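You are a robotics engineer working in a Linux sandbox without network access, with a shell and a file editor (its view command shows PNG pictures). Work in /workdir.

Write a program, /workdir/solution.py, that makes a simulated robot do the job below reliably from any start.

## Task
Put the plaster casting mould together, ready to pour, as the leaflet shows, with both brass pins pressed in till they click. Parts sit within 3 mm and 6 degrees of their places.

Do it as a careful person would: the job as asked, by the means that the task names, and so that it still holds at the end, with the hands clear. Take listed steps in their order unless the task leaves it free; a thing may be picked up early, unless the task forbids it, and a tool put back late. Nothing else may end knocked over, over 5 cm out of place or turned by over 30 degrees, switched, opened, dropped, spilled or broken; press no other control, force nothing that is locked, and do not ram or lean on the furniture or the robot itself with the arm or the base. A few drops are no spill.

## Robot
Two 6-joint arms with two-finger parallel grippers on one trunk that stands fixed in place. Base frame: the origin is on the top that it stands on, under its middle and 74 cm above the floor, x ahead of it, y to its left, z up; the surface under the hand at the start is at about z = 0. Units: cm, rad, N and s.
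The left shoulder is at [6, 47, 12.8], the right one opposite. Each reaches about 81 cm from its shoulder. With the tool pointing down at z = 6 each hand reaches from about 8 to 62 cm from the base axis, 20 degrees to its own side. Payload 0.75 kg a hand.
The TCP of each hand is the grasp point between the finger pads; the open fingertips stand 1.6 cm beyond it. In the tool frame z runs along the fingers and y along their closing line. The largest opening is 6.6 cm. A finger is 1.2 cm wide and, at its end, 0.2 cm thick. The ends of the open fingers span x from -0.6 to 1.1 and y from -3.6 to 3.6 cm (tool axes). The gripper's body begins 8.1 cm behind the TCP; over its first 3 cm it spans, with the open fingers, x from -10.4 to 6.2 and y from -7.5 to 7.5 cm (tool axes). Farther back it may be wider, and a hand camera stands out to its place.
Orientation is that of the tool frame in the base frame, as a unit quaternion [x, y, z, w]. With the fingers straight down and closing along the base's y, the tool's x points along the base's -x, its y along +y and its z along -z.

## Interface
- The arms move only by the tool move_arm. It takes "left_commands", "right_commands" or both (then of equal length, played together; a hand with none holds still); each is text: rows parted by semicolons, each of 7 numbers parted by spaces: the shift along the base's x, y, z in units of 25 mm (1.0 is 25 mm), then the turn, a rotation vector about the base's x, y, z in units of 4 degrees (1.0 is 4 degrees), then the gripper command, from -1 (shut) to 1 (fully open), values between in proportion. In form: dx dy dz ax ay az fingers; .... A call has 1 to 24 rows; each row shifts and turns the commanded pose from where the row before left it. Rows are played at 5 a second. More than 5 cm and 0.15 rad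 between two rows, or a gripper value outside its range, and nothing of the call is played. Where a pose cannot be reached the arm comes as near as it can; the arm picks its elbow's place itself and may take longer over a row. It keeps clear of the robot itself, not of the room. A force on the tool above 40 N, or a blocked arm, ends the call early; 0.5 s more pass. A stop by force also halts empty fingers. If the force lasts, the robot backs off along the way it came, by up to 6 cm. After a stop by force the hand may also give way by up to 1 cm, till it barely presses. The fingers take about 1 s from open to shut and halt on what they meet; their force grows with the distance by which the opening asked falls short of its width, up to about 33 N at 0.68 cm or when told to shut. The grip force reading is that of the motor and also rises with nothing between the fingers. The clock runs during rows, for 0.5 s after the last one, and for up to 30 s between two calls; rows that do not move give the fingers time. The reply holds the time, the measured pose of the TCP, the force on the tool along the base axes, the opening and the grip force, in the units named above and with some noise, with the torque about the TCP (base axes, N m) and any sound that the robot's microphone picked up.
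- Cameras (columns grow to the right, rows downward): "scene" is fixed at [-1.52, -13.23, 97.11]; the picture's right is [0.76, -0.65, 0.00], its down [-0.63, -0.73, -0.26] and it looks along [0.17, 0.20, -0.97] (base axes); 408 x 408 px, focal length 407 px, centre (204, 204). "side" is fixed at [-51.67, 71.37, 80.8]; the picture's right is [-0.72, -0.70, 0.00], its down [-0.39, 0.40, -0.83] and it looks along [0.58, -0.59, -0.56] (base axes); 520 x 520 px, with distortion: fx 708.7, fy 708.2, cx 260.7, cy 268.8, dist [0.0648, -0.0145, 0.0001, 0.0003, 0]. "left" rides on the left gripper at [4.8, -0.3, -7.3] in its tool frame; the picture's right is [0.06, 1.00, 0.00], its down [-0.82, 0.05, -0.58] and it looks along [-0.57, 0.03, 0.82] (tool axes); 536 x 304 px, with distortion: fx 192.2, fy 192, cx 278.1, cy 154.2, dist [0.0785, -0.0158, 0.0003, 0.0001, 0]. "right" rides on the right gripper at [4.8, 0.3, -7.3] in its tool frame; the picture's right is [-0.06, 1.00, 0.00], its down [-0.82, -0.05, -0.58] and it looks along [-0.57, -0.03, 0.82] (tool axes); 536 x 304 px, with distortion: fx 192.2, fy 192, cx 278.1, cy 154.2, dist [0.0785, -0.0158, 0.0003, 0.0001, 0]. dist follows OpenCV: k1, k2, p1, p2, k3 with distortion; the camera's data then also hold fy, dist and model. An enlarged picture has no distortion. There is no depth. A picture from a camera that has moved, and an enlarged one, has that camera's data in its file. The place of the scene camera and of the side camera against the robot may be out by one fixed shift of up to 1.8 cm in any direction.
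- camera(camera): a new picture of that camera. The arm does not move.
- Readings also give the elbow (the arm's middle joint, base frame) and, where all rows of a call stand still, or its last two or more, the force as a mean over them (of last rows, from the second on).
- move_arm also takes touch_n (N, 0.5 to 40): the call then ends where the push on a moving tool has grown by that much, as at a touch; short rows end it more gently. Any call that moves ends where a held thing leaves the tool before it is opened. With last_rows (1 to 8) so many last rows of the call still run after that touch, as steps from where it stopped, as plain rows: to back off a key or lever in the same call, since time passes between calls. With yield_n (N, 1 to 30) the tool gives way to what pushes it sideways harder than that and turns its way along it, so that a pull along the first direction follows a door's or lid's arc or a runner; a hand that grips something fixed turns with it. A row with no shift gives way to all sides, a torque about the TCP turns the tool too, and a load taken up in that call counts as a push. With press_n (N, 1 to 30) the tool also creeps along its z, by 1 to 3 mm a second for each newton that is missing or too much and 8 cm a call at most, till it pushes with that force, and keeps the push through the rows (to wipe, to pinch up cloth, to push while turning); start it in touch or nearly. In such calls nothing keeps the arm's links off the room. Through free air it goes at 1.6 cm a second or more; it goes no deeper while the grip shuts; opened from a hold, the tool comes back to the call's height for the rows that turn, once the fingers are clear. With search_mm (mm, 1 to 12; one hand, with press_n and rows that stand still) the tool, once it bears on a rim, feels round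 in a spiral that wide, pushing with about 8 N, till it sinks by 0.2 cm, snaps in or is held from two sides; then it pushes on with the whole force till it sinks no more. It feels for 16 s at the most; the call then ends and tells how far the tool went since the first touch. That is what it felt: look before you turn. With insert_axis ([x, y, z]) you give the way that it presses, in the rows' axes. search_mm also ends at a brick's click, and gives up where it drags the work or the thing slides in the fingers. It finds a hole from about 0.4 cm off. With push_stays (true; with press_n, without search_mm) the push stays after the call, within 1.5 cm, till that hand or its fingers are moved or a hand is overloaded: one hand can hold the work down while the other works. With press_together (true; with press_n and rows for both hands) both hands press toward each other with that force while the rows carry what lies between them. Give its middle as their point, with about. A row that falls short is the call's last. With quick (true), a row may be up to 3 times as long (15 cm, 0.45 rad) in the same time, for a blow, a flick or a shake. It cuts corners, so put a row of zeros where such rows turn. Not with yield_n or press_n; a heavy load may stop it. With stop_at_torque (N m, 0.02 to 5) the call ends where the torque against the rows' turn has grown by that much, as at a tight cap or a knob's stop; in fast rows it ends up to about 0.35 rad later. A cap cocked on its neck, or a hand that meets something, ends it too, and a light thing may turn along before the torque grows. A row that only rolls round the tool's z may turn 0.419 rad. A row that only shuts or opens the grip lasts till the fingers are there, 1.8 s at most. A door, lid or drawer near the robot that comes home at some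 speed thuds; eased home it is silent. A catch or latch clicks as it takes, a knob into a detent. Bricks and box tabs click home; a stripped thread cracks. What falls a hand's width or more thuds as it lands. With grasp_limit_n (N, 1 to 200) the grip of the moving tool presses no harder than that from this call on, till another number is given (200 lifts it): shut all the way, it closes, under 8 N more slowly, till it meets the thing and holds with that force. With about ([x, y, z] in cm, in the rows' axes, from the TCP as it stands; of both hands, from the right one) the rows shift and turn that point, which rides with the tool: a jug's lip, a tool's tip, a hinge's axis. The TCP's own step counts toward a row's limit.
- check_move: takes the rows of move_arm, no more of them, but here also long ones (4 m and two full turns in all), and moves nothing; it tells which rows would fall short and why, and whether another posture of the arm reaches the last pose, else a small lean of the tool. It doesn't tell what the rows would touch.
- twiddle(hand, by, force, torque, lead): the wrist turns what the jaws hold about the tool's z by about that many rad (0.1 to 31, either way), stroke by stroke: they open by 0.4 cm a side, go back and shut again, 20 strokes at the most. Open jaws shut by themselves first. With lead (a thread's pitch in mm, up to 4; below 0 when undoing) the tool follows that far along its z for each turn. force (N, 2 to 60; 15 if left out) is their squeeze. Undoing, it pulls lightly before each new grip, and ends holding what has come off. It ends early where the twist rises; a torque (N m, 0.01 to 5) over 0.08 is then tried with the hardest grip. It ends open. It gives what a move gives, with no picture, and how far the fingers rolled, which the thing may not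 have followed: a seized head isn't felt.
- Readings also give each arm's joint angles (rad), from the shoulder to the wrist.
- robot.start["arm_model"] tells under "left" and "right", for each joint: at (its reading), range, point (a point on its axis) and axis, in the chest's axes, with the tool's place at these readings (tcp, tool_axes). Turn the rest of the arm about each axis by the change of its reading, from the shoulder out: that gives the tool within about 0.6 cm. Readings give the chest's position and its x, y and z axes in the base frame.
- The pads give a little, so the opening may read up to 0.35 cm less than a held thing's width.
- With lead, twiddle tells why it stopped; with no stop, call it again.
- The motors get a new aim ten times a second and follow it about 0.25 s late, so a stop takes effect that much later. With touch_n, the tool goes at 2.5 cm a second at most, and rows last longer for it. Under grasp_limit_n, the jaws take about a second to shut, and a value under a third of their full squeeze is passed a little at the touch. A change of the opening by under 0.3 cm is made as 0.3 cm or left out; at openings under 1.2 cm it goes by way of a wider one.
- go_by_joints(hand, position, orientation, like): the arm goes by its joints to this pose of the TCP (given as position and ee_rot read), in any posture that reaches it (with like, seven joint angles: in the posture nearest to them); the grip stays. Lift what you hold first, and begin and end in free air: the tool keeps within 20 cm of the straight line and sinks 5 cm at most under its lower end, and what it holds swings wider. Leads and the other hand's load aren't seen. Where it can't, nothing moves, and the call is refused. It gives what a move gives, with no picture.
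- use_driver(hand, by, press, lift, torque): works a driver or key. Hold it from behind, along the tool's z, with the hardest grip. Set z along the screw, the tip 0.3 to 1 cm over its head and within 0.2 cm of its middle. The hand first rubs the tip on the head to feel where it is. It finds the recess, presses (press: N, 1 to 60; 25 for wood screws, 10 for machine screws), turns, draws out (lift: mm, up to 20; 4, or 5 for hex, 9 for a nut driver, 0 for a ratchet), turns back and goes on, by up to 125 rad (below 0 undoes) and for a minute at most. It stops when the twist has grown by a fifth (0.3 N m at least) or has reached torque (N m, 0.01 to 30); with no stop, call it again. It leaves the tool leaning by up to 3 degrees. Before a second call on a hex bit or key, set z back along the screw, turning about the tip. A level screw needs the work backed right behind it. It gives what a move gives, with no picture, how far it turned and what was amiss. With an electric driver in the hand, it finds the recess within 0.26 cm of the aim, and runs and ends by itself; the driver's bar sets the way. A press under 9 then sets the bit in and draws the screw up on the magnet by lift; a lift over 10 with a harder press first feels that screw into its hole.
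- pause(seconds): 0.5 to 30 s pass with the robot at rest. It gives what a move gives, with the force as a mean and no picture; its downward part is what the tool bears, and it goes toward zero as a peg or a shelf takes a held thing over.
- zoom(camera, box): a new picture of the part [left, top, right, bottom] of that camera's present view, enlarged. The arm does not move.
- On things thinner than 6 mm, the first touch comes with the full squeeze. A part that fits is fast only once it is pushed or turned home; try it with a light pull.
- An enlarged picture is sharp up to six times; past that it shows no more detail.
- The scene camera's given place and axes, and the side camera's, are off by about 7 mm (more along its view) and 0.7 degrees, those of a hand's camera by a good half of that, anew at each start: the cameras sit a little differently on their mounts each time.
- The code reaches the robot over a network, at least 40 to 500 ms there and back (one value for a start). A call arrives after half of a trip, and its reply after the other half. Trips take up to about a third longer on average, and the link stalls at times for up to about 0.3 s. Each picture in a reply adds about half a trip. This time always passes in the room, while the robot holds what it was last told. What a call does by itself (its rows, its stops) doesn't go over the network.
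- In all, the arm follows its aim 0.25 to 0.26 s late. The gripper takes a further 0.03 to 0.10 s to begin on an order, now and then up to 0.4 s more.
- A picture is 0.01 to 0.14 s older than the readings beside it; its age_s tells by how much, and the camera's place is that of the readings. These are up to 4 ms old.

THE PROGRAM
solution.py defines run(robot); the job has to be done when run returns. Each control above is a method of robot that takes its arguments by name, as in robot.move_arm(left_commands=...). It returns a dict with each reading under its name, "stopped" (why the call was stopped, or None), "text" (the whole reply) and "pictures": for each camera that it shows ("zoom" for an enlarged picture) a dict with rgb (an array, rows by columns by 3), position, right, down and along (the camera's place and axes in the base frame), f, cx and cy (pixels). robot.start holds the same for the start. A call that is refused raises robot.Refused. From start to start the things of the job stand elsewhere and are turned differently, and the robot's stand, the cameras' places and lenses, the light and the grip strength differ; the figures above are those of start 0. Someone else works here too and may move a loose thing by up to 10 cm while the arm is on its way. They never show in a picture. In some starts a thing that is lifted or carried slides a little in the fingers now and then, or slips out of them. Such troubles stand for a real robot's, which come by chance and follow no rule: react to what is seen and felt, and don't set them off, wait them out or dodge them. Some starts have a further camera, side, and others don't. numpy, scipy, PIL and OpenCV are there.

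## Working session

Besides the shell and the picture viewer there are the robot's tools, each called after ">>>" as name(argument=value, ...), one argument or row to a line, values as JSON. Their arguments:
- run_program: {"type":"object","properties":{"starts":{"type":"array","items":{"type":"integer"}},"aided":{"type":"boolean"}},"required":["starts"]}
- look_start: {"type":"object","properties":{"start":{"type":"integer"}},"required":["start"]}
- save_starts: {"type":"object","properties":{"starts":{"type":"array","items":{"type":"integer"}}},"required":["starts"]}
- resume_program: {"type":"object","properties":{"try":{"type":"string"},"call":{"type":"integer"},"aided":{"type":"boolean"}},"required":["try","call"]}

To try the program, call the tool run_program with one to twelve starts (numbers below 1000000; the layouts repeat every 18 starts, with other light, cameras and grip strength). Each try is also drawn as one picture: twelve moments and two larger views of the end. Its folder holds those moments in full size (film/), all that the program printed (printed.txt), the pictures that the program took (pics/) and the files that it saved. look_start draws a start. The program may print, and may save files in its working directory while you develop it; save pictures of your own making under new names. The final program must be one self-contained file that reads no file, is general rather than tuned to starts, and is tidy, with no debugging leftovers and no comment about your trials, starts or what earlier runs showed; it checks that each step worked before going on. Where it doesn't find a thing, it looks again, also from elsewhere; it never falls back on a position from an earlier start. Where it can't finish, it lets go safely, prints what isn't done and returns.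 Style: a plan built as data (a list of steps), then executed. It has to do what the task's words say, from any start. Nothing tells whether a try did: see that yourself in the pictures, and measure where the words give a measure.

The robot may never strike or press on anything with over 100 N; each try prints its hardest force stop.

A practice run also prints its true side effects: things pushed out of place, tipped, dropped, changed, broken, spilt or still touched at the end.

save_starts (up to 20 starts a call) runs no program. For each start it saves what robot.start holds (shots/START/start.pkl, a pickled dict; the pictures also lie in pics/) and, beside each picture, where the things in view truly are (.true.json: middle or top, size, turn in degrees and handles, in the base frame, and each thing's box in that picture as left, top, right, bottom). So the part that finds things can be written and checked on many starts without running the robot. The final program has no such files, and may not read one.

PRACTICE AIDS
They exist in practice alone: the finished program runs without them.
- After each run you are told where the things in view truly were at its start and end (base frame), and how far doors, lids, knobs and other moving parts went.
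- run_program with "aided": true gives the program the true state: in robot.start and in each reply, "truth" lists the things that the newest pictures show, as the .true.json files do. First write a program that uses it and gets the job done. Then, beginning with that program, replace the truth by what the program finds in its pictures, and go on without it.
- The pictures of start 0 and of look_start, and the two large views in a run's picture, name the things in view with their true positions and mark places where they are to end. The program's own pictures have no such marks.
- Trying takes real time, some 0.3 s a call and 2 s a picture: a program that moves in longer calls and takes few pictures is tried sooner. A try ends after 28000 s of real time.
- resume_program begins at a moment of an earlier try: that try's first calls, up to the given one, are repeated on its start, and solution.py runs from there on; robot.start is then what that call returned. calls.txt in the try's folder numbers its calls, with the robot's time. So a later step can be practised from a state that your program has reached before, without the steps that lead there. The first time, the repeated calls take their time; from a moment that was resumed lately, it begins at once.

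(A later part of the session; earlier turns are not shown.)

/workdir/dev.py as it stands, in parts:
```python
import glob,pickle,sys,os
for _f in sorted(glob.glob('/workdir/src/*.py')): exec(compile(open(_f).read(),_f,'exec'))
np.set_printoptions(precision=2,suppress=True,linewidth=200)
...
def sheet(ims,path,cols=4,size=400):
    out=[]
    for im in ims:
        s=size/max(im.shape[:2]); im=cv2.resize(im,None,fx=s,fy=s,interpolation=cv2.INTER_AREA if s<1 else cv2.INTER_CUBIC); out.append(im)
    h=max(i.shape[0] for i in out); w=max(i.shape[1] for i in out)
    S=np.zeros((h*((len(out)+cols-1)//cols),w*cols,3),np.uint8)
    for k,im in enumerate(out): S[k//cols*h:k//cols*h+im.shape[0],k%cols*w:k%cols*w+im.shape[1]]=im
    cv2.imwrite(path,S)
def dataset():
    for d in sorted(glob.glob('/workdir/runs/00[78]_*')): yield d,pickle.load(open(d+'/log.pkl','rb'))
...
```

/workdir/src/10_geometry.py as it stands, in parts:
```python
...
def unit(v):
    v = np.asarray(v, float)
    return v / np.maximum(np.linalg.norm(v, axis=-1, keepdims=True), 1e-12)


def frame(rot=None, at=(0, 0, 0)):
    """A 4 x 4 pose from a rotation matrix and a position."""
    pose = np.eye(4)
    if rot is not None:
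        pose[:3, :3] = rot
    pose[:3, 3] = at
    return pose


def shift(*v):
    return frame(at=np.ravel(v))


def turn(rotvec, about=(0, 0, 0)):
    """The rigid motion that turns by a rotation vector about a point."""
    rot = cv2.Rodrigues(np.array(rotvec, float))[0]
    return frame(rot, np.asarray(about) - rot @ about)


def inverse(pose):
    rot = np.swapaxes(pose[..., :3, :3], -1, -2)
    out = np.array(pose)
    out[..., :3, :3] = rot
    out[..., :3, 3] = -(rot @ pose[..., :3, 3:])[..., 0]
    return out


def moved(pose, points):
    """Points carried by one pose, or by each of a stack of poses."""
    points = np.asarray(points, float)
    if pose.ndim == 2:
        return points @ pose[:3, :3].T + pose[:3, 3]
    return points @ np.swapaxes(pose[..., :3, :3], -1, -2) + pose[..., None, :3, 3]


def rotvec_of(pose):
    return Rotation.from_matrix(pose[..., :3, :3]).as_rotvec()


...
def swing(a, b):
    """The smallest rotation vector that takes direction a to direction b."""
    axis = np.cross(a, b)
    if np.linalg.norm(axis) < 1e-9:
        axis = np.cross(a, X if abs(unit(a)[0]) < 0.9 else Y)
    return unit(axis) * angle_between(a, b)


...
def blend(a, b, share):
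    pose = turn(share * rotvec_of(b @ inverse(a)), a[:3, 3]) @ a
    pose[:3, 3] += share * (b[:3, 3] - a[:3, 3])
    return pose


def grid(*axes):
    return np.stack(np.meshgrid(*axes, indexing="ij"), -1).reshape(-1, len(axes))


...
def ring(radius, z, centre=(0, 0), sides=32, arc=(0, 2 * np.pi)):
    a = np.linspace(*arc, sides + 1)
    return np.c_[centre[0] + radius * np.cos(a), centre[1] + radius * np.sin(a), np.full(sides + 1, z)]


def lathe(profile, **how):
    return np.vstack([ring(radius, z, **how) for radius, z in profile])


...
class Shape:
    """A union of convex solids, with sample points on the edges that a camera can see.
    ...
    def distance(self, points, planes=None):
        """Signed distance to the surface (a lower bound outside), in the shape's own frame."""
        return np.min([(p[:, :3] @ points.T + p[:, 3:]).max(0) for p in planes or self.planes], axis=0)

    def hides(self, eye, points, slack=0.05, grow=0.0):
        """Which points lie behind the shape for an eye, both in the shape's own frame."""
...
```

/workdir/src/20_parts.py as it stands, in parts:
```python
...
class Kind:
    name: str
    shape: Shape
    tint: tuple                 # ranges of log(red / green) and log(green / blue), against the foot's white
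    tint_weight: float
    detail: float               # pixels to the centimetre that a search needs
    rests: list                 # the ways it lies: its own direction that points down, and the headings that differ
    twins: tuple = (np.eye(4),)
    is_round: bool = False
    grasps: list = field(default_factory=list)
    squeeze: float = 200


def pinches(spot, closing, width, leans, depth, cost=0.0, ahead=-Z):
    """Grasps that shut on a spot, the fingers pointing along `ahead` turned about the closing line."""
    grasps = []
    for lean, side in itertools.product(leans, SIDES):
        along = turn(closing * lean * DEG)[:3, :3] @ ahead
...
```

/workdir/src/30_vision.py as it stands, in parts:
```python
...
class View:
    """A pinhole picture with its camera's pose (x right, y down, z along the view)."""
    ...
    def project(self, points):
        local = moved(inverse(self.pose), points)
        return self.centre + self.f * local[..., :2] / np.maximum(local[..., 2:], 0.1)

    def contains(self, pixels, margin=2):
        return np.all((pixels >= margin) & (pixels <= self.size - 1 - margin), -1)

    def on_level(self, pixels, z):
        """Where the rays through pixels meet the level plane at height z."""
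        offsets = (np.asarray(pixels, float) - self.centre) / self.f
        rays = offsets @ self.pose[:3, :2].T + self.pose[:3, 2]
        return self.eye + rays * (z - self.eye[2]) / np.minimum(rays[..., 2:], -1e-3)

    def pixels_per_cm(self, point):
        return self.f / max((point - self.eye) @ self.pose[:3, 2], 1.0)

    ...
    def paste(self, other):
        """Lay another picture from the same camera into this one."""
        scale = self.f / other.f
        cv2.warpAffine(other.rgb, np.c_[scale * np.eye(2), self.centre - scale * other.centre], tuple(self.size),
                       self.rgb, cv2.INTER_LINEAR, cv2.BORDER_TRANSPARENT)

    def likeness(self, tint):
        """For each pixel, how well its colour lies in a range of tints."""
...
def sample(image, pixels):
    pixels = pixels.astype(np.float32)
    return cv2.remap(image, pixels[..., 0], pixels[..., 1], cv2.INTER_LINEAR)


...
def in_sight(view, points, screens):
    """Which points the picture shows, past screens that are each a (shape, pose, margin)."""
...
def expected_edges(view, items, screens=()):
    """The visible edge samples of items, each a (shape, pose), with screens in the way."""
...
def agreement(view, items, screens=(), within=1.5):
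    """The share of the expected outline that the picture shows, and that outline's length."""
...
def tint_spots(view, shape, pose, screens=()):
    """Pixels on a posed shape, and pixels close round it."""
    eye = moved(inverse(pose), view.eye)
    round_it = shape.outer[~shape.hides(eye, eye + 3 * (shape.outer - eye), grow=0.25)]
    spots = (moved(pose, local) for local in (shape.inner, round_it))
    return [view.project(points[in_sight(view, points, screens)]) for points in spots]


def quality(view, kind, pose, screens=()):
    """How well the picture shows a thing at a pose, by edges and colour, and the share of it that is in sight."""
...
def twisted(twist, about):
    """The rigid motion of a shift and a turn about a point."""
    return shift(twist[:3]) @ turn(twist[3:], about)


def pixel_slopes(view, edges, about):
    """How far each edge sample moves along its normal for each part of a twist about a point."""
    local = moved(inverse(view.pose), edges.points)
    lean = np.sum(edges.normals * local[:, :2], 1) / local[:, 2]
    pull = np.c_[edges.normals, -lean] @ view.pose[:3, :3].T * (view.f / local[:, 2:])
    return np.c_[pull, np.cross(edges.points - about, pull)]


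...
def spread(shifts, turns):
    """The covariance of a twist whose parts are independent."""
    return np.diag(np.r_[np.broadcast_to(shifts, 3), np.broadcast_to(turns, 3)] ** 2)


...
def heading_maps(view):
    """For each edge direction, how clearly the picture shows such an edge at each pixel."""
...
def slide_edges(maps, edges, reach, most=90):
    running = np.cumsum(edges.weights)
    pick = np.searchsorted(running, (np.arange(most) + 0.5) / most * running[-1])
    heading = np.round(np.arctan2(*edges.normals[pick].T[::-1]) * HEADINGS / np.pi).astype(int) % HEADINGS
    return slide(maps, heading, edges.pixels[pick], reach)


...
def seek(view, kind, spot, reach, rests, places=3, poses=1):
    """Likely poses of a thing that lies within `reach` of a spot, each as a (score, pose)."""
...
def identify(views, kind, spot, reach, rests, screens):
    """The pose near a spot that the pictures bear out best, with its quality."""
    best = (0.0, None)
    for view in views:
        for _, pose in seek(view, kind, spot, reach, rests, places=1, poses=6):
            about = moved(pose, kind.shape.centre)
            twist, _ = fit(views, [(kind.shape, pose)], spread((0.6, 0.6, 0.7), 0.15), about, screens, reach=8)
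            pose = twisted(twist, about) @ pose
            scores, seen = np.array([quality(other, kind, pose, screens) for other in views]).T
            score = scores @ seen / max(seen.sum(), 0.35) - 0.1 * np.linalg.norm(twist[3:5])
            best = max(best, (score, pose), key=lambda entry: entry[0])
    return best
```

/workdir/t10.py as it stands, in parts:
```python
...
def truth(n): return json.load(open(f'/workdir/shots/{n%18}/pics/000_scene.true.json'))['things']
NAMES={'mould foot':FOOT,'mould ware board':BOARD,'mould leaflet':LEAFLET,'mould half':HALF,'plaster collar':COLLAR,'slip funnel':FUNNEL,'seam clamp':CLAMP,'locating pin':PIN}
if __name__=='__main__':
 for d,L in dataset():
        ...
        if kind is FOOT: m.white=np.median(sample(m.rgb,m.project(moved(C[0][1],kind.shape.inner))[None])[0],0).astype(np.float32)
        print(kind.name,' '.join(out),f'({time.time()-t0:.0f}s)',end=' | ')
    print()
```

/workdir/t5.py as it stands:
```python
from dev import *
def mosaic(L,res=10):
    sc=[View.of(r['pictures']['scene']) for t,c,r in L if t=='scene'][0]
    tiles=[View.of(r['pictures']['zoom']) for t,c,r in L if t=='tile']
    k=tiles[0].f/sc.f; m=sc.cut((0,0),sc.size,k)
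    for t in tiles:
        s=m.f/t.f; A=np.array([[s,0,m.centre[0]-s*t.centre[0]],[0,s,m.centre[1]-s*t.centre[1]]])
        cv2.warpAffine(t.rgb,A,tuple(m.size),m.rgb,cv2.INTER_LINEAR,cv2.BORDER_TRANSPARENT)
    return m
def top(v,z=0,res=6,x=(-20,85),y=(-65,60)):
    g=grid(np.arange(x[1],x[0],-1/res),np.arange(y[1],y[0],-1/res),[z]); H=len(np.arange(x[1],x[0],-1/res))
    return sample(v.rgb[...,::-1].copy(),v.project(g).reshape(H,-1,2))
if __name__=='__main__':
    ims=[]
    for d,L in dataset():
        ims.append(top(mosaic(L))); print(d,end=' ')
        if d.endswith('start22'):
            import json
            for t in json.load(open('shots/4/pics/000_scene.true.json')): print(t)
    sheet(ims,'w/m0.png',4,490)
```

```bash
cd /workdir && cat > src/40_arm.py <<'E'


# ------------------------------------------------------------------ what is known of where things are

class Trouble(Exception):
    """Something did not go as meant."""


def carry_twist(pose):
    """The matrix that takes a twist in a frame's own axes to one about the origin."""
    rot = pose[:3, :3]
    return np.block([[rot, np.cross(pose[:3, 3], rot.T).T], [np.zeros((3, 3)), rot]])


class Belief:
    """One Kalman filter over the errors of all cameras, joints and things, six to a node."""

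    def __init__(self):
        self.nodes, self.covariance = [], np.zeros((0, 0))

    def add(self, node, covariance):
        node.belief, node.slot = self, slice(6 * len(self.nodes), 6 * len(self.nodes) + 6)
        self.nodes.append(node)
        self.covariance = np.pad(self.covariance, (0, 6))
        self.covariance[node.slot, node.slot] = covariance
        return node

    def slopes(self, node, about, seen_from=None):
        """How the errors twist a node about a point, relative to another node or to the room."""
        slopes = np.zeros((6, len(self.covariance)))
        for sign, link in ((1, node), (-1, seen_from)):
            while link is not None:
                slopes[:, link.slot] += sign * link.twists()
                link = link.parent
        return carry_twist(shift(-np.asarray(about))) @ slopes

    def doubt(self, slopes):
        return slopes @ self.covariance @ slopes.T

    def absorb(self, slopes, before, mean, after):
        """Take in that a quantity, with covariance `before`, has turned out as `mean` with covariance `after`."""
        gain = self.covariance @ slopes.T @ np.linalg.inv(before)
        self.covariance -= gain @ (before - after) @ gain.T
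        self.covariance = (self.covariance + self.covariance.T) / 2
        for node in self.nodes:
            node.correct(gain[node.slot] @ mean)

    def measure(self, slopes, values, noise):
        noise = np.diag(np.broadcast_to(noise, len(values)) ** 2.0)
        self.absorb(slopes, self.doubt(slopes) + noise, values, np.zeros_like(noise))


class Node:
    """A frame whose pose is estimated, in the room or riding on a parent."""

    def __init__(self, local, parent=None):
        self.local, self.parent = local, parent

    @property
    def pose(self):
        return self.local if self.parent is None else self.parent.pose @ self.local

    def twists(self):
        return carry_twist(self.pose)

    def correct(self, error):
        self.local = self.local @ twisted(error, np.zeros(3))

    def loosen(self, covariance, at):
        """Allow that it has moved by a twist about the origin of frame `at`, in that frame's axes."""
        into = carry_twist(inverse(self.pose) @ at)
        self.belief.covariance[self.slot, self.slot] += into @ covariance @ into.T

    def ride_on(self, parent):
        pose, change = self.pose, np.eye(len(self.belief.covariance))
        change[self.slot] = carry_twist(inverse(pose)) @ self.belief.slopes(self, np.zeros(3), parent)
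        self.belief.covariance = change @ self.belief.covariance @ change.T
        self.parent, self.local = parent, pose if parent is None else inverse(parent.pose) @ pose


# ------------------------------------------------------------------ the arms

JOINT_AXES = (2, 1, 1, 2, 1, 2)
JOINT_STEPS = np.array([(0, 0, 0), (0, 0, 0), (5.955, 0, 30), (0, 0, 20), (0, 0, 10), (0, 0, 20)])
JOINT_RANGE = np.array([(-1.05, 1.32), (-1.2, 1.15), (0.5, 2.95), (-2.95, 2.95), (0.28, 2.12), (-2.97, 2.97)])
PARKED = np.array([-0.45, 0.0, 1.45, 0.0, 1.69, -0.45])


class Arm:
    """An arm with soft joints. `q` is what its motors read, `aim` what they are told, `offsets` their errors."""
    parent = None

    def __init__(self, robot, name):
        self.robot, self.name = robot, name
        side = 1 if name == "right" else -1
        self.signs = np.array([side, 1, 1, side, 1, side])
        self.shoulder = np.array([6, -47 * side, 12.8])
        self.offsets, self.play, self.slack = np.zeros(6), np.full(6, 0.004), np.zeros(6)
        self.jaws, self.held, self.clicked = 1.0, None, False
        self.read(robot.start)
        self.aim = self.q

    def frames(self, q):
        """The frame after each joint; the last one is the tool's."""
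        angles = q * self.signs
        frames, pose = [], shift(self.shoulder)
        for k, axis in enumerate(JOINT_AXES):
            step = np.tile(shift(JOINT_STEPS[k]), angles.shape[:-1] + (1, 1))
            a, b = (axis + 1) % 3, (axis + 2) % 3
            step[..., a, a] = step[..., b, b] = np.cos(angles[..., k])
            step[..., b, a] = np.sin(angles[..., k])
            step[..., a, b] = -step[..., b, a]
            pose = pose @ step
            frames.append(pose)
        return frames

    def solve(self, poses):
        """The joint angles that put the tool at poses."""
        wrist = poses[..., :3, 3] - 20 * poses[..., :3, 2] - self.shoulder
        upper, crook = np.hypot(5.955, 30), np.arctan2(5.955, 30)
        bend = np.arccos(np.clip((np.sum(wrist ** 2, -1) - upper ** 2 - 900) / (60 * upper), -1, 1))
        lean = (np.arctan2(np.hypot(wrist[..., 0], wrist[..., 1]), wrist[..., 2])
                - np.arctan2(30 * np.sin(bend), upper + 30 * np.cos(bend)))
        q = np.zeros(poses.shape[:-2] + (6,))
        q[..., 0] = np.arctan2(wrist[..., 1], wrist[..., 0]) * self.signs[0]
        q[..., 1], q[..., 2] = lean - crook, bend + crook
        rot = inverse(self.frames(q)[2]) @ poses
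        q[..., 3] = np.arctan2(rot[..., 1, 2], rot[..., 0, 2]) * self.signs[3]
        q[..., 4] = np.arccos(np.clip(rot[..., 2, 2], -1, 1))
        q[..., 5] = np.arctan2(rot[..., 2, 1], -rot[..., 2, 0]) * self.signs[5]
        return q

    def readings_at(self, poses):
        return self.solve(poses) - self.offsets

    def pose_at(self, q):
        return self.frames(q + self.offsets)[5]

    @property
    def pose(self):
        return self.pose_at(self.q)

    def twists(self):
        frames = self.frames(self.q + self.offsets)
        return np.array([carry_twist(f)[:, 3 + axis] for f, axis in zip(frames, JOINT_AXES)]).T * self.signs

    def correct(self, error):
        self.offsets = self.offsets + error

    def loosen(self, angles):
        self.belief.covariance[self.slot, self.slot] += np.diag(np.broadcast_to(angles, 6) ** 2)

    def fingers(self, shapes):
        return [(shape, self.pose @ shift(0, side * self.width / 2, 0)) for shape, side in zip(shapes, SIDES)]

    def read(self, reply):
        pose = self.frames(np.delete(reply[f"{self.name}_joint angles"], 2))[5]
        pose[:3, 3] = reply[f"{self.name}_position"]
        self.q, self.width = self.solve(pose), reply[f"{self.name}_gripper_width"]
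        self.lift_force = reply.get(f"{self.name}_mean force", reply[f"{self.name}_ft_force"])[2]
        self.clicked |= "click" in reply["text"]

    def send(self, aims, rest=2, **options):
        """Play a row for each of the joint aims, then some that stand still."""
        aims = np.array([self.aim, *aims])
        aims = np.vstack([aims, np.tile(aims[-1], (rest, 1))])
        self.loosen(np.sqrt(np.abs(np.diff(aims, axis=0)).sum()) * np.array([4, 4, 4, 8, 8, 8]) * 1e-4)
        while len(aims) > 1:
            poses = self.frames(aims[:25])[5]
            rows = np.c_[np.diff(poses[:, :3, 3], axis=0) / 2.5, rotvec_of(poses[1:] @ inverse(poses[:-1])) / (4 * DEG)]
            text = ";".join(" ".join(f"{value:.5f}" for value in (*row, self.jaws)) for row in rows)
            reply = self.robot.move_arm(**{f"{self.name}_commands": text}, **options)
            self.read(reply)
            for step in np.diff(aims[:25], axis=0):
                self.slack = np.clip(self.slack + step / self.play, -1, 1)
            self.aim, aims = aims[len(rows)], aims[24:]
            if reply["stopped"] or np.abs(self.aim - self.q).max() > 0.25:
                self.aim, self.slack = self.q, np.zeros(6)
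                raise Trouble(f"the {self.name} arm was stopped: {reply['stopped'] or 'it fell short'}")

    def paced(self, corners, pace):
        """Joint angles, one set a row, along straight legs between corners, starting and ending gently."""
        fine = np.vstack([np.linspace(a, b, 20) for a, b in zip(corners[:-1], corners[1:])])
        poses = self.frames(fine)[5]
        lengths = np.max([np.linalg.norm(np.diff(poses[:, :3, 3], axis=0), axis=1) / 3.2,
                          np.linalg.norm(rotvec_of(poses[1:] @ inverse(poses[:-1])), axis=1) / 0.1,
                          np.abs(np.diff(fine, axis=0)).max(1) / 0.12], axis=0)
        covered = np.r_[0, np.cumsum(lengths)] / pace
        rows = np.arange(int(covered[-1]) + 1 + 2 * (covered[-1] > 1))
        shares = np.cumsum(np.minimum(np.minimum(rows + 1, len(rows) - rows), 3))
        return np.array([np.interp(shares / shares[-1] * covered[-1], covered, joint) for joint in fine.T]).T

    def follow(self, corners, pace=1.0, since=None):
        """Pass through joint readings, taking up each joint's play where it turns back.

        What the joints lack of `since`, their present readings unless given, is made up on the way.
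        """
        anchor = self.q if since is None else since
        lag, slack, aims = self.aim - anchor, self.slack, []
        for q in self.paced([anchor, *corners], pace):
            going = np.abs(q - anchor) > 0.0007
            wanted = np.where(going, np.sign(q - anchor), slack)
            lag, slack, anchor = lag + (wanted - slack) * self.play, wanted, np.where(going, q, anchor)
            aims.append(q + lag)
        self.send(aims)
        self.slack = slack

    def glide(self, pose, pace=0.5):
        """Move the tool along a straight line."""
        start = self.pose
        shares = np.linspace(0, 1, 2 + int(gap(start, pose)[0]))[1:]
        corners = self.readings_at(np.array([blend(start, pose, share) for share in shares]))
        if np.abs(np.diff([self.q, *corners], axis=0)).max() > 0.5 or posture_room(corners).min() < -0.04:
            raise Trouble(f"the {self.name} arm cannot go straight there")
        self.follow(corners, pace)

    def settle(self, pose, within=0.05, point=TIP, tries=7):
        """Bring the tool to a pose, until a point that rides on it is close to its place."""
        for _ in range(tries):
            miss = np.linalg.norm(moved(pose, point) - moved(self.pose, point))
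            if miss < within and gap(pose, self.pose)[1] < 0.01 + within / 10:
                return
            self.glide(pose)

    def set_jaws(self, opening, **options):
        jaws = 2 * opening / WIDEST - 1
        if abs(jaws - self.jaws) > 0.01:
            self.jaws = jaws
            self.send([], rest=4, **options)

    def take_over(self):
        """Rise, with a known aim from here on."""
        self.aim = self.solve(shift(0, 0, 3) @ self.pose)
        pose = self.frames(self.aim)[5]
        self.read(self.robot.go_by_joints(hand=self.name, position=pose[:3, 3].tolist(),
                                          orientation=Rotation.from_matrix(pose[:3, :3]).as_quat().tolist()))

    def feel_play(self):
        """Rock all joints to and fro to learn how far each trails its aim."""
        lags, middle = [], self.aim
        for way in (1, -1, 1):
            self.send(self.paced([self.aim, middle + 0.04 * way], 0.4))
            lags.append(self.aim - self.q)
        self.play = np.clip(0.9 * (lags[0] + lags[2] - 2 * lags[1]) / 4, 0.0005, 0.02)


def posture_room(q):
    """How far each posture is from the nearest end of a joint's working range."""
    return np.minimum(q - JOINT_RANGE[:, 0], JOINT_RANGE[:, 1] - q).min(-1)
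E
cat > src/50_world.py <<'E'


# ------------------------------------------------------------------ the lie of the table

CELL = 0.25
MAP_X, MAP_Y = np.arange(-20, 95, CELL), np.arange(-80, 80, CELL)
MAP_POINTS = grid(MAP_X, MAP_Y).reshape(len(MAP_X), len(MAP_Y), 2)
WORK_AREA = np.array([(-4, -56), (78, 50)])
POLE = Shape([lathe([(4.5, 0), (4.5, 9)], sides=16),
              np.vstack([ring(2.6, 9, sides=12), ring(3.2, 70, (-14, 0), sides=12)])], step=5)
PEDESTAL = Shape([lathe([(10.5, 0), (10.5, 2.2)], sides=16), lathe([(6.5, 0), (6.5, 17)], sides=16)], step=5)
LEAFLET_STAND = Shape([[(x, y, z) for x in (-21, 21) for y, z in ((-9.65, 0), (-9.65, 0.5), (5.4, 26.5), (9.7, 0))]],
                      step=5)
CLOTH_TINT = ((-2.0, -0.15), (-1.0, 0.4))


def map_cells(points):
    return tuple(np.clip(np.rint((points[..., k] - axis[0]) / CELL).astype(int), 0, len(axis) - 1)
                 for k, axis in enumerate((MAP_X, MAP_Y)))


def raise_heights(heights, shape, pose):
    for solid, planes in zip(shape.solids, shape.planes):
        rows, cols = map_cells(moved(pose, solid))
        part = np.s_[rows.min():rows.max() + 1, cols.min():cols.max() + 1]
        planes = planes @ inverse(pose)
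        rise = np.where(np.abs(planes[:, 2]) < 1e-6, 1e-6, planes[:, 2])
        levels = (0.03 * (1 - rise ** 2) - planes[:, 3] - MAP_POINTS[part] @ planes[:, :2].T) / rise
        top, bottom = levels[..., rise > 0].min(-1), levels[..., rise < 0].max(-1)
        heights[part] = np.maximum(heights[part], np.where(top >= bottom, top, 0))


class Terrain:
    """A height map that tells how much room there is round points."""
    REACHES = np.array([-1, 0, 1, 2, 3, 4, 6, 8, 12, 16, 22, 30])

    def __init__(self, heights):
        self.heights = heights
        kernels = [cv2.getStructuringElement(form, (3, 3)) for form in (cv2.MORPH_CROSS, cv2.MORPH_RECT)]
        grown = itertools.accumulate(range(self.REACHES[-1]), lambda h, k: cv2.dilate(h, kernels[k % 2]),
                                     initial=heights)
        layers = [layer for k, layer in enumerate(grown) if k in self.REACHES]
        self.layers = np.stack([cv2.erode(heights, kernels[0])] + layers, -1)
        self.least = np.r_[-np.inf, (self.REACHES[:-1] + 0.5) * CELL].astype(np.float32)

    def room(self, points):
        above = points[..., 2:].astype(np.float32) - self.layers[map_cells(points)]
        return np.maximum(above, self.least).min(-1)


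# ------------------------------------------------------------------ the things on it, and the cameras

PARTS = {PIN: 2, HALF: 2, CLAMP: 2, COLLAR: 1, FUNNEL: 1}
GOOD_MATCH = 0.42


class Thing(Node):
    def __init__(self, kind, pose):
        super().__init__(pose)
        self.kind, self.step = kind, None

    @property
    def middle(self):
        return moved(self.pose, self.kind.shape.centre)

    @property
    def item(self):
        return self.kind.shape, self.pose

    def may_have_moved(self, shifts, turns):
        self.loosen(spread(shifts, turns), shift(self.middle))


class Camera(Node):
    def __init__(self, robot, name, arm=None):
        picture = robot.start["pictures"][name]
        self.robot, self.name, self.white = robot, name, None
        self.size, self.lens = np.array(picture["rgb"].shape[1::-1]), View.of(picture)
        self.mount = inverse(arm.pose) @ self.lens.pose if arm else self.lens.pose
        super().__init__(self.mount, arm)

    def current(self, view):
        view.pose, view.white = self.pose, self.white
        return view

    def picture(self):
        view = View.of(self.robot.camera(camera=self.name)["pictures"][self.name])
        if self.parent:
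            self.parent.q = self.parent.solve(view.pose @ inverse(self.mount))
        return self.current(view)

    def close_up(self, point, reach):
        """A picture that shows at least `reach` round a point, enlarged unless the camera rides on a hand."""
        if self.parent:
            return self.picture()
        lens = self.current(self.lens)
        half = np.clip(reach * lens.pixels_per_cm(point), self.size[0] / 12, self.size.min() / 2 - 1)
        middle = np.clip(lens.project(point) + (self.size - lens.size) / 2, half + 0.5, self.size - half - 0.5)
        reply = self.robot.zoom(camera=self.name, box=np.r_[middle - half, middle + half].tolist())
        return self.current(View.of(reply["pictures"]["zoom"]))

    def mosaic(self):
        """The whole work area in one sharp picture."""
        view = self.picture()
        detail = view.pixels_per_cm(np.r_[WORK_AREA.mean(0), 0])
        whole, side = view.cut((0, 0), view.size, 8.5 / detail), self.size[0] * detail / 8.5
        area = view.project(np.insert(grid(*np.linspace(*WORK_AREA, 20).T), 2, 0, axis=1))
        area = area[view.contains(area)]
        counts = np.ceil(np.ptp(area, axis=0) / side).astype(int)
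        for pixel in grid(*map(np.linspace, area.min(0) + side / 2, area.max(0) - side / 2, counts)):
            if np.any(np.abs(area - pixel).max(1) < side / 2):
                spot = view.on_level(pixel, 0)
                whole.paste(self.close_up(spot, 0.52 * side / view.pixels_per_cm(spot)))
        return whole


class World:
    def __init__(self, robot):
        self.belief, self.things = Belief(), []
        self.cloth = np.zeros(MAP_POINTS.shape[:2], np.float32)
        self.arms = [self.belief.add(Arm(robot, name), spread(0.012, 0.04)) for name in ("right", "left")]
        self.fixed = [self.belief.add(Camera(robot, name), spread(1.3, 0.012))
                      for name in ("scene", "side") if name in robot.start["pictures"]]
        for arm in self.arms:
            arm.camera = self.belief.add(Camera(robot, arm.name, arm), spread((0.25, 0.25, 0.5), 0.005))

    def all_of(self, kind):
        return [thing for thing in self.things if thing.kind is kind]

    @property
    def foot(self):
        return self.all_of(FOOT)[0]

    def fixtures(self):
        return [(POLE, np.eye(4))] + [(PEDESTAL, shift(arm.shoulder * (1, 1, 0))) for arm in self.arms]

    def heights(self, without=(), cloth=True):
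        heights = self.cloth * np.float32(cloth)
        for thing in self.things:
            if thing not in without and thing.parent not in self.arms:
                raise_heights(heights, LEAFLET_STAND if thing.kind is LEAFLET else thing.kind.shape, thing.pose)
            if thing.kind is BOARD:
                for *middle, radius, depth in ((-7, 9.5, 0.9, 1.4), (-1, 9.5, 0.9, 1.4), (8.5, 8.5, 1.3, 1.8)):
                    heights[np.linalg.norm(MAP_POINTS - moved(thing.pose, (*middle, 0))[:2], axis=2) < radius] = depth
        for item in self.fixtures():
            raise_heights(heights, *item)
        return heights

    def terrain(self, without=()):
        return Terrain(self.heights(without))

    def screens(self, camera, without=()):
        """All that may stand in a camera's way."""
        screens = [(*thing.item, 0.0 if thing.kind in (BOARD, FOOT) else 0.04)
                   for thing in self.things if thing not in without]
        for arm in self.arms:
            frames = arm.frames(arm.q + arm.offsets)
            screens += [(*item, 0.06) for item in arm.fingers(FINGERS) if arm not in without]
            if arm is not camera.parent:
                screens += [(PALM, frames[5], 0.3), (LINK, frames[1], 0.3), (LINK, frames[2], 0.3)]
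        return screens + [(POLE, np.eye(4), 0.0)]

    # -------------------------------------------------------------- following things that are known

    def align(self, camera, view, node, items, screens, detail):
        """Lay items that ride on a node over a picture. Gives the motion, and what to tell the belief."""
        view = camera.current(view)
        corners = np.vstack([moved(pose, shape.corners) for shape, pose in items])
        edges = expected_edges(view, items, screens)
        if edges.weights.sum() < 25:
            return None, None
        about = edges.points.mean(0)
        slopes = self.belief.slopes(node, about, camera)
        doubt = self.belief.doubt(slopes) + spread(0.025, 0.003)
        across = np.c_[view.pose[:3, :2].T, np.zeros((2, 3))]
        sideways = across @ doubt @ across.T
        wander, start = 3 * np.sqrt(np.linalg.eigvalsh(sideways)[-1]), np.zeros(6)
        if wander * view.pixels_per_cm(about) > 10 and wander * detail > 3:
            patch, inside = view.patch(about, wander + 1.3 * np.linalg.norm(edges.points - about, axis=1).max(), detail)
            reach = int(wander * detail)
            score = slide_edges(heading_maps(patch) * inside, expected_edges(patch, items, screens), reach)
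            shifts = grid(*[np.arange(-reach, reach + 1) / detail] * 2)[:, ::-1]
            pulls = shifts @ np.linalg.inv(sideways)
            start = doubt @ across.T @ pulls[np.argmax(score.ravel() - 0.01 * np.sum(pulls * shifts, 1))]
        pixels, border = view.project(corners), wander * view.pixels_per_cm(about) + 30
        part = view.cut(pixels.min(0) - border, pixels.max(0) + border, min(1, 20 / view.pixels_per_cm(about)))
        slope = pixel_slopes(part, expected_edges(part, items, screens), about)
        reach = 3 * np.sqrt(np.mean(np.sum(slope @ doubt * slope, 1))) + 3
        twist, after = fit([part], items, doubt, about, screens, start, min(reach, 8 if start.any() else 12))
        return twisted(twist, about), (slopes, doubt, twist, after)

    def observe(self, camera, view, thing):
        """Correct the belief by a picture of a thing. Tells whether it is there, or None if it is out of sight."""
        screens = self.screens(camera, [thing])
        motion, news = self.align(camera, view, thing, [thing.item], screens, thing.kind.detail)
        if motion is None:
            return None
        score, seen = quality(view, thing.kind, motion @ thing.pose, screens)
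        _, doubt, twist, _ = news
        if score < GOOD_MATCH or twist @ np.linalg.solve(doubt, twist) > 40:
            return None if seen < 0.3 else False
        self.belief.absorb(*news)
        if thing.kind is FOOT and seen > 0.5 and thing.step is None:
            on, _ = tint_spots(camera.current(view), *thing.item, screens)
            camera.white = np.median(sample(view.rgb, on[None])[0], axis=0).astype(np.float32)
        return True

    def observe_fingers(self, arm, view):
        blades, screens = arm.fingers(BLADES), []
        motion, news = self.align(arm.camera, view, arm, blades, screens, 8.0)
        if agreement(view, [(shape, motion @ pose) for shape, pose in blades])[0] > 0.6:
            self.belief.absorb(*news)

    def look(self, things, cameras):
        """Look at things with cameras. Tells for each whether it is where it is thought to be (None: unseen)."""
        verdicts = [[] for _ in things]
        for camera in cameras:
            points = np.vstack([moved(thing.pose, thing.kind.shape.inner) for thing in things])
            shown = in_sight(camera.current(camera.lens), points, self.screens(camera, things))
            if shown.mean() < 0.05:
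                continue
            middle = (points.min(0) + points.max(0)) / 2
            view = camera.close_up(middle, np.linalg.norm(points - middle, axis=1).max() + 2)
            for thing, verdict in zip(things, verdicts):
                verdict.append(self.observe(camera, view, thing))
        return [True if True in verdict else False if False in verdict else None for verdict in verdicts]

    def rest(self, thing):
        """Use that a thing rests on what is under it, and flat where it can."""
        kind, ground = thing.kind, self.heights([thing], cloth=False)
        down = -thing.pose[2, :3]
        outward = unit(down * (1, 1, 0))
        downs = np.array([twin[:3, :3] @ unit(rest) for rest, _ in kind.rests for twin in kind.twins])
        if kind.is_round:
            downs = downs[:, :1] * outward + downs * Z
        tilt = swing(thing.pose[:3, :3] @ downs[np.argmax(downs @ down)], -Z)
        skin = np.vstack([kind.shape.corners, kind.shape.points])
        points = moved(turn(tilt, thing.middle) @ thing.pose, skin)
        levels = ground[map_cells(points[points[:, 2] < points[:, 2].min() + 0.15])]
        flat = np.ptp(levels) < 0.1 and np.linalg.norm(tilt) < (0.2 if kind.shape.radius < 3 else 0.08)
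        if flat:
            height = levels.mean() - points[:, 2].min()
            self.belief.measure(self.belief.slopes(thing, thing.middle)[2:5], np.r_[height, tilt[:2]],
                                (0.02, *[0.03 / kind.shape.radius] * 2))
        else:
            points = moved(thing.pose, skin)
            gaps = points[:, 2] - cv2.erode(ground, np.ones((3, 3)))[map_cells(points)]
            self.belief.measure(self.belief.slopes(thing, points[gaps.argmin()])[2:3], -gaps.min(keepdims=True), 0.3)

    # -------------------------------------------------------------- finding things

    def is_free(self, kind, pose):
        """Whether a thing could be there without being in one that is known."""
        points = moved(pose, kind.shape.inner)
        return all(np.mean(thing.kind.shape.distance(moved(inverse(thing.pose), points)) < 0) < 0.3
                   for thing in self.things if thing.kind in PARTS)

    def candidates(self, camera, view, kind, rests):
        """Places in a picture where a thing of some kind may be, best first."""
        view, found, screens = camera.current(view), [], self.screens(camera, self.all_of(BOARD) + self.all_of(FOOT))
        spacing = view.f * (0.12 if kind in (HALF, LEAFLET) else 0.2)
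        spots = view.on_level(grid(*[np.arange(spacing / 3, n + spacing / 2, spacing) for n in view.size]), 0.8)
        for spot in spots:
            reach = 0.55 * spacing / view.pixels_per_cm(spot)
            near = np.all(np.abs(spot[:2] - np.clip(spot[:2], *WORK_AREA)) < reach)
            if near and (camera.parent is None or np.linalg.norm(spot - view.eye) < 45):
                found += seek(view, kind, spot, reach, rests)
        kept = []
        for _, pose in sorted(found, key=lambda entry: -entry[0]):
            middle = moved(pose, kind.shape.centre)
            apart = all(np.linalg.norm(middle - other) > 0.7 * kind.shape.radius for other in kept)
            if apart and np.all(middle[:2] == np.clip(middle[:2], *WORK_AREA)) and self.is_free(kind, pose) \
                    and in_sight(view, moved(pose, kind.shape.inner), screens).mean() > 0.25:
                kept.append(middle)
                yield pose

    def adopt(self, kind, pose, cameras, views):
        thing = self.belief.add(Thing(kind, pose), np.zeros((6, 6)))
        thing.may_have_moved(1.0, 0.08)
        self.things.append(thing)
        for camera, view in zip(cameras, views):
            self.observe(camera, view, thing)
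        self.rest(thing)
        return thing

    def find(self, camera, view, kind, count, rests):
        """Add things of a kind that a picture shows, until `count` of them are known."""
        missing = count - len(self.all_of(kind))
        if missing <= 0:
            return
        cameras, judged = [camera] + [other for other in self.fixed if other is not camera], []
        for pose in itertools.islice(self.candidates(camera, view, kind, rests), missing + 2):
            middle = moved(pose, kind.shape.centre)
            views = [view if other.parent else other.close_up(middle, 1.5 * kind.shape.radius) for other in cameras]
            screens = self.screens(camera, self.all_of(BOARD) + self.all_of(FOOT))
            score, pose = identify(views, kind, middle * (1, 1, 0) + 0.8 * Z, 1 + 0.2 * kind.shape.radius, rests, screens)
            judged.append((score, pose, views))
            if sum(entry[0] > 0.72 for entry in judged) >= missing:
                break
        for score, pose, views in sorted(judged, key=lambda entry: -entry[0]):
            if score > 0.5 and len(self.all_of(kind)) < count and self.is_free(kind, pose):
                self.adopt(kind, pose, cameras, views)

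    def map_cloth(self, camera, view):
        """Take each big patch of cloth colour for a heap."""
        points = np.insert(MAP_POINTS, 2, 1.5, axis=2)
        cloth = sample(camera.current(view).likeness(CLOTH_TINT), view.project(points)) > 0.5
        for thing in self.all_of(CLAMP) + self.all_of(LEAFLET):
            cloth[cloth] = ~thing.kind.shape.hides(moved(inverse(thing.pose), view.eye),
                                                   moved(inverse(thing.pose), points[cloth] * (1, 1, 0.1)), grow=0.5)
        cloth = cv2.morphologyEx(cloth.astype(np.uint8), cv2.MORPH_OPEN, np.ones((3, 3)))
        cloth = cv2.morphologyEx(cloth, cv2.MORPH_CLOSE, cv2.getStructuringElement(cv2.MORPH_ELLIPSE, (17, 17)))
        _, labels, stats, _ = cv2.connectedComponentsWithStats(cloth)
        cloth[stats[labels, cv2.CC_STAT_AREA] * CELL ** 2 < 25] = 0
        self.cloth = np.minimum(2 * CELL * cv2.distanceTransform(cloth, cv2.DIST_L2, 3), 12)
E
cat > t11.py <<'E'
from dev import *
from t10 import truth,NAMES
from t5 import mosaic
import time,kin
class Mock:
    def __init__(s,n,L):
        s.L=L; s.start=dict([r for t,c,r in L if t=='park'][-1]); s.start['pictures']=dict(pickle.load(open(f'shots/{n%18}/start.pkl','rb'))['pictures']); s.start['pictures'].pop('side',None)
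        for t,c,r in L:
            if t in('scene','side'): s.start['pictures'][t]=r['pictures'][t]
        if NOSIDE: s.start['pictures'].pop('side',None)
        s.m=mosaic(L)
    def camera(s,camera): return {'pictures':s.start['pictures']}
    def zoom(s,camera,box):
        p=s.start['pictures'][camera]; W=p['rgb'].shape[1]; k=W/(box[2]-box[0]); o=View.of(p)
        v=View(np.zeros((W,W,3),np.uint8),o.pose,o.f*k,(np.array([p['cx'],p['cy']])-box[:2])*k-.5); v.paste(o)
        if camera=='scene': v.paste(s.m)
        for t,c,r in s.L:
            if isinstance(t,tuple) and t[0]==camera and k>3.2: v.paste(View.of(r['pictures']['zoom']))
        return {'pictures':{'zoom':dict(rgb=v.rgb,position=p['position'],right=p['right'],down=p['down'],along=p['along'],f=v.f,cx=v.centre[0]+.5,cy=v.centre[1]+.5)}}
NOSIDE='noside' in sys.argv
import dev
_id=dev.identify
def ident(views,kind,*a):
    r=_id(views,kind,*a); LOG.append(f'{kind.name[:2]}{r[0]*100:.0f}'); return r
dev.identify=ident
def report(w,n):
    T=truth(n); out=[]
    for name,kind in NAMES.items():
        for t in T:
            if t['name']!=name: continue
            off={BOARD:(0,0,1.9),LEAFLET:(0,0,13.3)}.get(kind,kind.shape.centre)
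            c=[(np.linalg.norm(moved(x.pose,off)-t['centre']),x) for x in w.all_of(kind)]
            if not c: out.append(f'{kind.name}:MISSING'); continue
            e,x=min(c,key=lambda a:a[0]); tl=np.degrees(np.arccos(x.pose[2,2]))
            if kind is PIN: tl=min(tl,180-tl); tt=min(t['tilt'],180-t['tilt'])
            else: tt=t['tilt']
            if e>1.5 or abs(tl-tt)>6: out.append(f"{kind.name}:{e:.1f}cm tilt {tl:.0f}/{t['tilt']}")
    return out
if __name__=='__main__':
 ims=[]
 for d,L in dataset():
    n=int(d.split('start')[1])
    if len([a for a in sys.argv[1:] if a.isdigit()]) and str(n) not in sys.argv: continue
    LOG=[]; t0=time.time(); w=World(Mock(n,L)); cam=w.fixed[0]; m=cam.mosaic()
    for kind,c in {BOARD:1,FOOT:1,LEAFLET:1,FUNNEL:1,HALF:2,COLLAR:1,CLAMP:2,PIN:2}.items():
        w.find(cam,m,kind,c,kind.rests[:1] if kind in(HALF,COLLAR) else kind.rests)
    w.map_cloth(cam,m)
    print(n,len(w.fixed),f'{time.time()-t0:.0f}s',' '.join(LOG),report(w,n),flush=True)
    H=w.heights(); ims.append(cv2.applyColorMap(np.uint8(np.clip(H[::-1,::-1]**.5*60,0,255)),cv2.COLORMAP_TURBO))
 sheet(ims,'w/m0.png',3,640)
E
rm -f w/m0.png; (python3 t11.py noside 25 12 13 17 18 19 > w/a.txt 2>&1 &  python3 t11.py noside 22 24 27 28 29 34 > w/b.txt 2>&1; wait); cat w/a.txt w/b.txt
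```

```text
25 1 21s bo54 bo39 bo32 fo80 le61 le55 le40 fu91 ha72 ha43 ha25 ha34 co72 cl88 cl81 pi90 pi52 pi48 pi45 ['foot:3.9cm tilt 1/0', 'board:3.9cm tilt 5/0', 'leaflet:4.4cm tilt 11/0', 'half:45.1cm tilt 1/11', 'half:3.6cm tilt 1/0', 'collar:4.0cm tilt 1/0', 'funnel:4.8cm tilt 2/0', 'clamp:3.7cm tilt 2/0', 'clamp:4.2cm tilt 90/90', 'pin:4.1cm tilt 89/90', 'pin:1.7cm tilt 89/0']
12 1 24s bo71 bo33 bo39 fo91 le78 fu87 ha26 ha26 ha58 ha30 co72 co13 co20 cl86 cl88 pi71 pi60 pi67 pi55 ['foot:1.9cm tilt 0/0', 'board:2.0cm tilt 0/0', 'leaflet:2.0cm tilt 0/0', 'half:2.0cm tilt 0/0', 'half:43.1cm tilt 0/0', 'collar:2.1cm tilt 1/0', 'funnel:2.8cm tilt 5/0', 'clamp:2.1cm tilt 5/0', 'clamp:2.1cm tilt 89/90', 'pin:2.1cm tilt 90/90', 'pin:2.2cm tilt 78/90']
13 1 19s bo65 bo31 bo37 fo88 le66 le39 le37 fu73 ha61 ha31 ha60 ha31 co73 cl90 cl89 pi88 pi75 ['foot:2.4cm tilt 3/0', 'board:2.5cm tilt 5/0', 'leaflet:2.4cm tilt 0/0', 'half:2.4cm tilt 2/0', 'half:2.5cm tilt 2/0', 'collar:2.6cm tilt 3/0', 'funnel:2.8cm tilt 81/81', 'clamp:3.0cm tilt 2/0', 'clamp:2.0cm tilt 93/90', 'pin:3.6cm tilt 88/90', 'pin:3.3cm tilt 89/90']
17 1 18s bo62 bo40 bo38 fo86 le42 le54 le38 fu63 fu54 fu25 ha45 ha30 ha41 ha26 co66 co10 co18 cl88 cl86 pi87 pi68 pi50 pi45 ['foot:2.5cm tilt 1/0', 'board:2.6cm tilt 6/0', 'leaflet:1.9cm tilt 6/0', 'half:MISSING', 'half:MISSING', 'collar:3.2cm tilt 0/0', 'funnel:3.5cm tilt 79/81', 'clamp:2.2cm tilt 90/90', 'clamp:2.1cm tilt 8/0', 'pin:4.1cm tilt 64/127', 'pin:3.0cm tilt 89/90']
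18 1 23s bo60 bo27 bo35 fo86 le52 le39 le35 fu77 ha37 ha68 ha71 ha38 co65 co17 co33 cl78 cl86 pi77 pi84 ['foot:8.2cm tilt 2/0', 'board:8.3cm tilt 3/0', 'leaflet:3.1cm tilt 10/0', 'half:8.0cm tilt 9/10', 'half:8.2cm tilt 1/0', 'collar:8.0cm tilt 3/0', 'funnel:2.6cm tilt 63/63', 'clamp:7.1cm tilt 9/0', 'clamp:6.8cm tilt 2/0', 'pin:8.1cm tilt 88/90', 'pin:8.5cm tilt 80/90']
19 1 19s bo58 bo40 bo38 fo89 le38 le80 fu86 ha69 ha28 ha49 ha50 co78 cl80 cl76 pi76 pi86 ['leaflet:1.6cm tilt 0/0', 'half:41.2cm tilt 9/15', 'funnel:1.8cm tilt 7/0', 'clamp:1.6cm tilt 1/0', 'pin:1.5cm tilt 89/90']
22 1 20s bo62 bo32 bo37 fo94 le56 le42 le55 fu88 ha67 ha68 ha45 ha42 co69 co54 co24 cl89 cl86 pi79 pi76 ['foot:3.6cm tilt 3/0', 'board:3.9cm tilt 10/0', 'leaflet:10.2cm tilt 6/0', 'half:3.8cm tilt 2/0', 'half:3.1cm tilt 2/0', 'collar:5.2cm tilt 1/0', 'funnel:7.0cm tilt 10/0', 'clamp:2.2cm tilt 3/0', 'clamp:2.1cm tilt 91/90', 'pin:3.9cm tilt 84/90', 'pin:2.8cm tilt 80/90']
Traceback (most recent call last):
  File "/workdir/t11.py", line 47, in <module>
    w.map_cloth(cam,m)
    ~~~~~~~~~~~^^^^^^^
  File "/workdir/src/50_world.py", line 307, in map_cloth
    cloth = sample(camera.current(view).likeness(CLOTH_TINT), view.project(points)) > 0.5
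                   ~~~~~~~~~~~~~~~~~~~~~~~~~~~~~^^^^^^^^^^^^
  File "/workdir/src/30_vision.py", line 78, in likeness
    logs = np.log((cv2.GaussianBlur(self.rgb.astype(np.float32), (0, 0), 0.8) + 3) / (self.white + 3))
                                                                                      ~~~~~~~~~~~^~~
TypeError: unsupported operand type(s) for +: 'NoneType' and 'int'
```

```bash
cd /workdir && python3 - <<'E'
def sub(f,a,b,n=1):
    s=open(f).read(); assert a in s,(f,a); open(f,'w').write(s.replace(a,b) if n==0 else s.replace(a,b,n))
f='src/20_parts.py'
sub(f,"    squeeze: float = 200\n",'''    squeeze: float = 200

    @property
    def tilt(self):
        """How far from level it may be found: only the parts to be picked up lie about anyhow."""
        return 0.15 if self.grasps else 0.012
''')
sub('src/30_vision.py',"spread((0.6, 0.6, 0.7), 0.15), about, screens, reach=8)","doubt, about, screens, reach=8)")
sub('src/30_vision.py',"    best = (0.0, None)\n","    best, doubt = (0.0, None), spread(0.7, (kind.tilt, kind.tilt, 0.1))\n")
f='src/50_world.py'
sub(f,"thing.may_have_moved(1.0, 0.08)","thing.may_have_moved(1.0, (kind.tilt / 2, kind.tilt / 2, 0.05))")
sub(f,"""        if flat:
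            height = levels.mean()""","""        if flat or not kind.grasps:
            height = levels.max()""")
sub(f," and thing.step is None:",":")
E
cat > sub.py <<'E'
def sub(f,a,b,n=1):
    f='/workdir/'+f if '/' in f or f.endswith('.py') else [x for x in __import__('glob').glob('/workdir/src/*.py') if f in x][0]
    s=open(f).read(); assert a in s,(f,a); open(f,'w').write(s.replace(a,b) if n==0 else s.replace(a,b,n))
def between(f,a,b,new):
    f=[x for x in __import__('glob').glob('/workdir/src/*.py') if f in x][0]
    s=open(f).read(); i=s.index(a); j=s.index(b,i) if b else len(s); open(f,'w').write(s[:i]+new+s[j:])
E
cat > p2.sh <<'E'
(OMP_NUM_THREADS=1 OPENBLAS_NUM_THREADS=1 python3 "$@" 25 12 13 17 18 19 > w/a.txt 2>&1 & OMP_NUM_THREADS=1 OPENBLAS_NUM_THREADS=1 python3 "$@" 22 24 27 28 29 34 > w/b.txt 2>&1; wait); cat w/a.txt w/b.txt
E
sh p2.sh t11.py noside
```

```text
25 1 21s bo54 bo39 bo33 fo87 le86 fu93 ha72 ha31 ha39 ha26 co72 cl88 cl82 pi90 pi45 pi52 pi45 ['foot:1.9cm tilt 0/0', 'board:2.0cm tilt 0/0', 'leaflet:1.9cm tilt 0/0', 'half:44.1cm tilt 1/11', 'half:1.8cm tilt 1/0', 'collar:1.9cm tilt 1/0', 'funnel:2.0cm tilt 2/0', 'clamp:1.9cm tilt 1/0', 'clamp:1.9cm tilt 90/90', 'pin:1.9cm tilt 90/90', 'pin:2.3cm tilt 89/0']
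12 1 23s bo72 bo32 bo39 fo91 le78 fu87 ha26 ha58 ha25 ha58 co72 cl87 cl88 pi74 pi67 pi73 ['foot:1.8cm tilt 0/0', 'board:1.8cm tilt 0/0', 'leaflet:1.9cm tilt 0/0', 'half:1.8cm tilt 0/0', 'half:1.8cm tilt 0/0', 'collar:1.9cm tilt 1/0', 'funnel:2.6cm tilt 4/0', 'clamp:1.9cm tilt 5/0', 'clamp:1.9cm tilt 89/90', 'pin:24.2cm tilt 90/90', 'pin:1.7cm tilt 90/90']
13 1 18s bo66 bo27 bo40 fo88 le57 le40 le37 fu76 ha61 ha61 ha27 ha30 co73 cl91 cl90 pi88 pi77 ['foot:2.6cm tilt 0/0', 'board:2.7cm tilt 0/0', 'leaflet:2.4cm tilt 0/0', 'half:2.6cm tilt 0/0', 'half:2.8cm tilt 0/0', 'collar:2.6cm tilt 1/0', 'funnel:3.3cm tilt 80/81', 'clamp:2.5cm tilt 5/0', 'pin:3.0cm tilt 90/90', 'pin:2.9cm tilt 90/90']
17 1 17s bo68 bo40 bo39 fo84 le48 le63 le35 fu71 fu30 fu56 ha45 ha41 ha45 ha30 co66 co10 co18 cl87 cl88 pi86 pi67 pi87 ['leaflet:6.6cm tilt 0/0', 'half:MISSING', 'half:MISSING', 'pin:1.2cm tilt 65/127']
Traceback (most recent call last):
  File "/workdir/t11.py", line 47, in <module>
    w.map_cloth(cam,m)
    ~~~~~~~~~~~^^^^^^^
  File "/workdir/src/50_world.py", line 307, in map_cloth
    cloth = sample(camera.current(view).likeness(CLOTH_TINT), view.project(points)) > 0.5
                   ~~~~~~~~~~~~~~~~~~~~~~~~~~~~~^^^^^^^^^^^^
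  File "/workdir/src/30_vision.py", line 78, in likeness
    logs = np.log((cv2.GaussianBlur(self.rgb.astype(np.float32), (0, 0), 0.8) + 3) / (self.white + 3))
                                                                                      ~~~~~~~~~~~^~~
TypeError: unsupported operand type(s) for +: 'NoneType' and 'int'
22 1 20s bo55 bo34 bo41 fo94 le67 le38 le61 fu86 ha68 ha32 ha66 ha31 co67 co22 co9 cl86 cl86 pi79 pi80 ['foot:2.5cm tilt 0/0', 'board:2.4cm tilt 0/0', 'half:2.5cm tilt 1/0', 'half:2.6cm tilt 0/0', 'collar:2.1cm tilt 2/0', 'funnel:2.4cm tilt 9/0', 'clamp:2.6cm tilt 5/0', 'pin:2.6cm tilt 90/90', 'pin:2.7cm tilt 90/90']
24 1 25s bo48 bo47 bo41 fo91 le73 fu89 ha25 ha26 ha58 ha39 co70 co24 co15 cl86 cl77 pi64 pi56 pi43 pi47 ['foot:1.7cm tilt 0/0', 'board:MISSING', 'leaflet:1.6cm tilt 0/0', 'half:1.7cm tilt 0/0', 'half:40.4cm tilt 0/0', 'collar:1.8cm tilt 0/0', 'funnel:1.7cm tilt 1/0', 'clamp:1.7cm tilt 1/0', 'clamp:2.0cm tilt 90/90', 'pin:30.8cm tilt 90/90', 'pin:1.5cm tilt 72/90']
27 1 31s bo55 bo46 bo45 fo90 le72 le36 le44 fu89 ha57 ha58 ha28 ha28 co58 co20 co7 cl85 cl83 pi69 pi75 pi62 pi44 ['foot:1.8cm tilt 0/0', 'board:2.1cm tilt 0/0', 'leaflet:2.3cm tilt 0/0', 'half:1.8cm tilt 1/0', 'half:1.7cm tilt 0/0', 'collar:1.8cm tilt 18/19', 'funnel:1.8cm tilt 2/0', 'clamp:2.0cm tilt 3/0', 'clamp:1.7cm tilt 3/0', 'pin:1.8cm tilt 89/90', 'pin:1.7cm tilt 86/90']
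28 1 21s bo64 bo31 bo31 fo90 le69 le39 le42 fu90 ha63 ha30 ha30 ha33 co61 co20 co19 cl90 cl80 pi87 pi62 pi43 pi39 ['half:38.6cm tilt 0/12', 'clamp:1.4cm tilt 90/108', 'pin:2.0cm tilt 1/90']
29 1 20s bo68 bo43 bo32 fo87 le84 fu80 ha62 ha43 ha35 ha26 co77 cl94 cl89 pi89 pi66 pi86 ['foot:2.9cm tilt 0/0', 'board:2.9cm tilt 0/0', 'half:51.4cm tilt 1/0', 'half:2.8cm tilt 1/0', 'collar:2.7cm tilt 20/19', 'funnel:3.8cm tilt 67/63', 'clamp:2.4cm tilt 9/0', 'clamp:1.7cm tilt 90/90', 'pin:2.9cm tilt 90/90']
34 1 20s bo65 bo29 bo46 fo84 le73 fu84 ha65 ha62 ha38 ha32 co75 cl85 cl84 pi87 pi66 pi52 pi50 ['funnel:1.0cm tilt 7/0']
```

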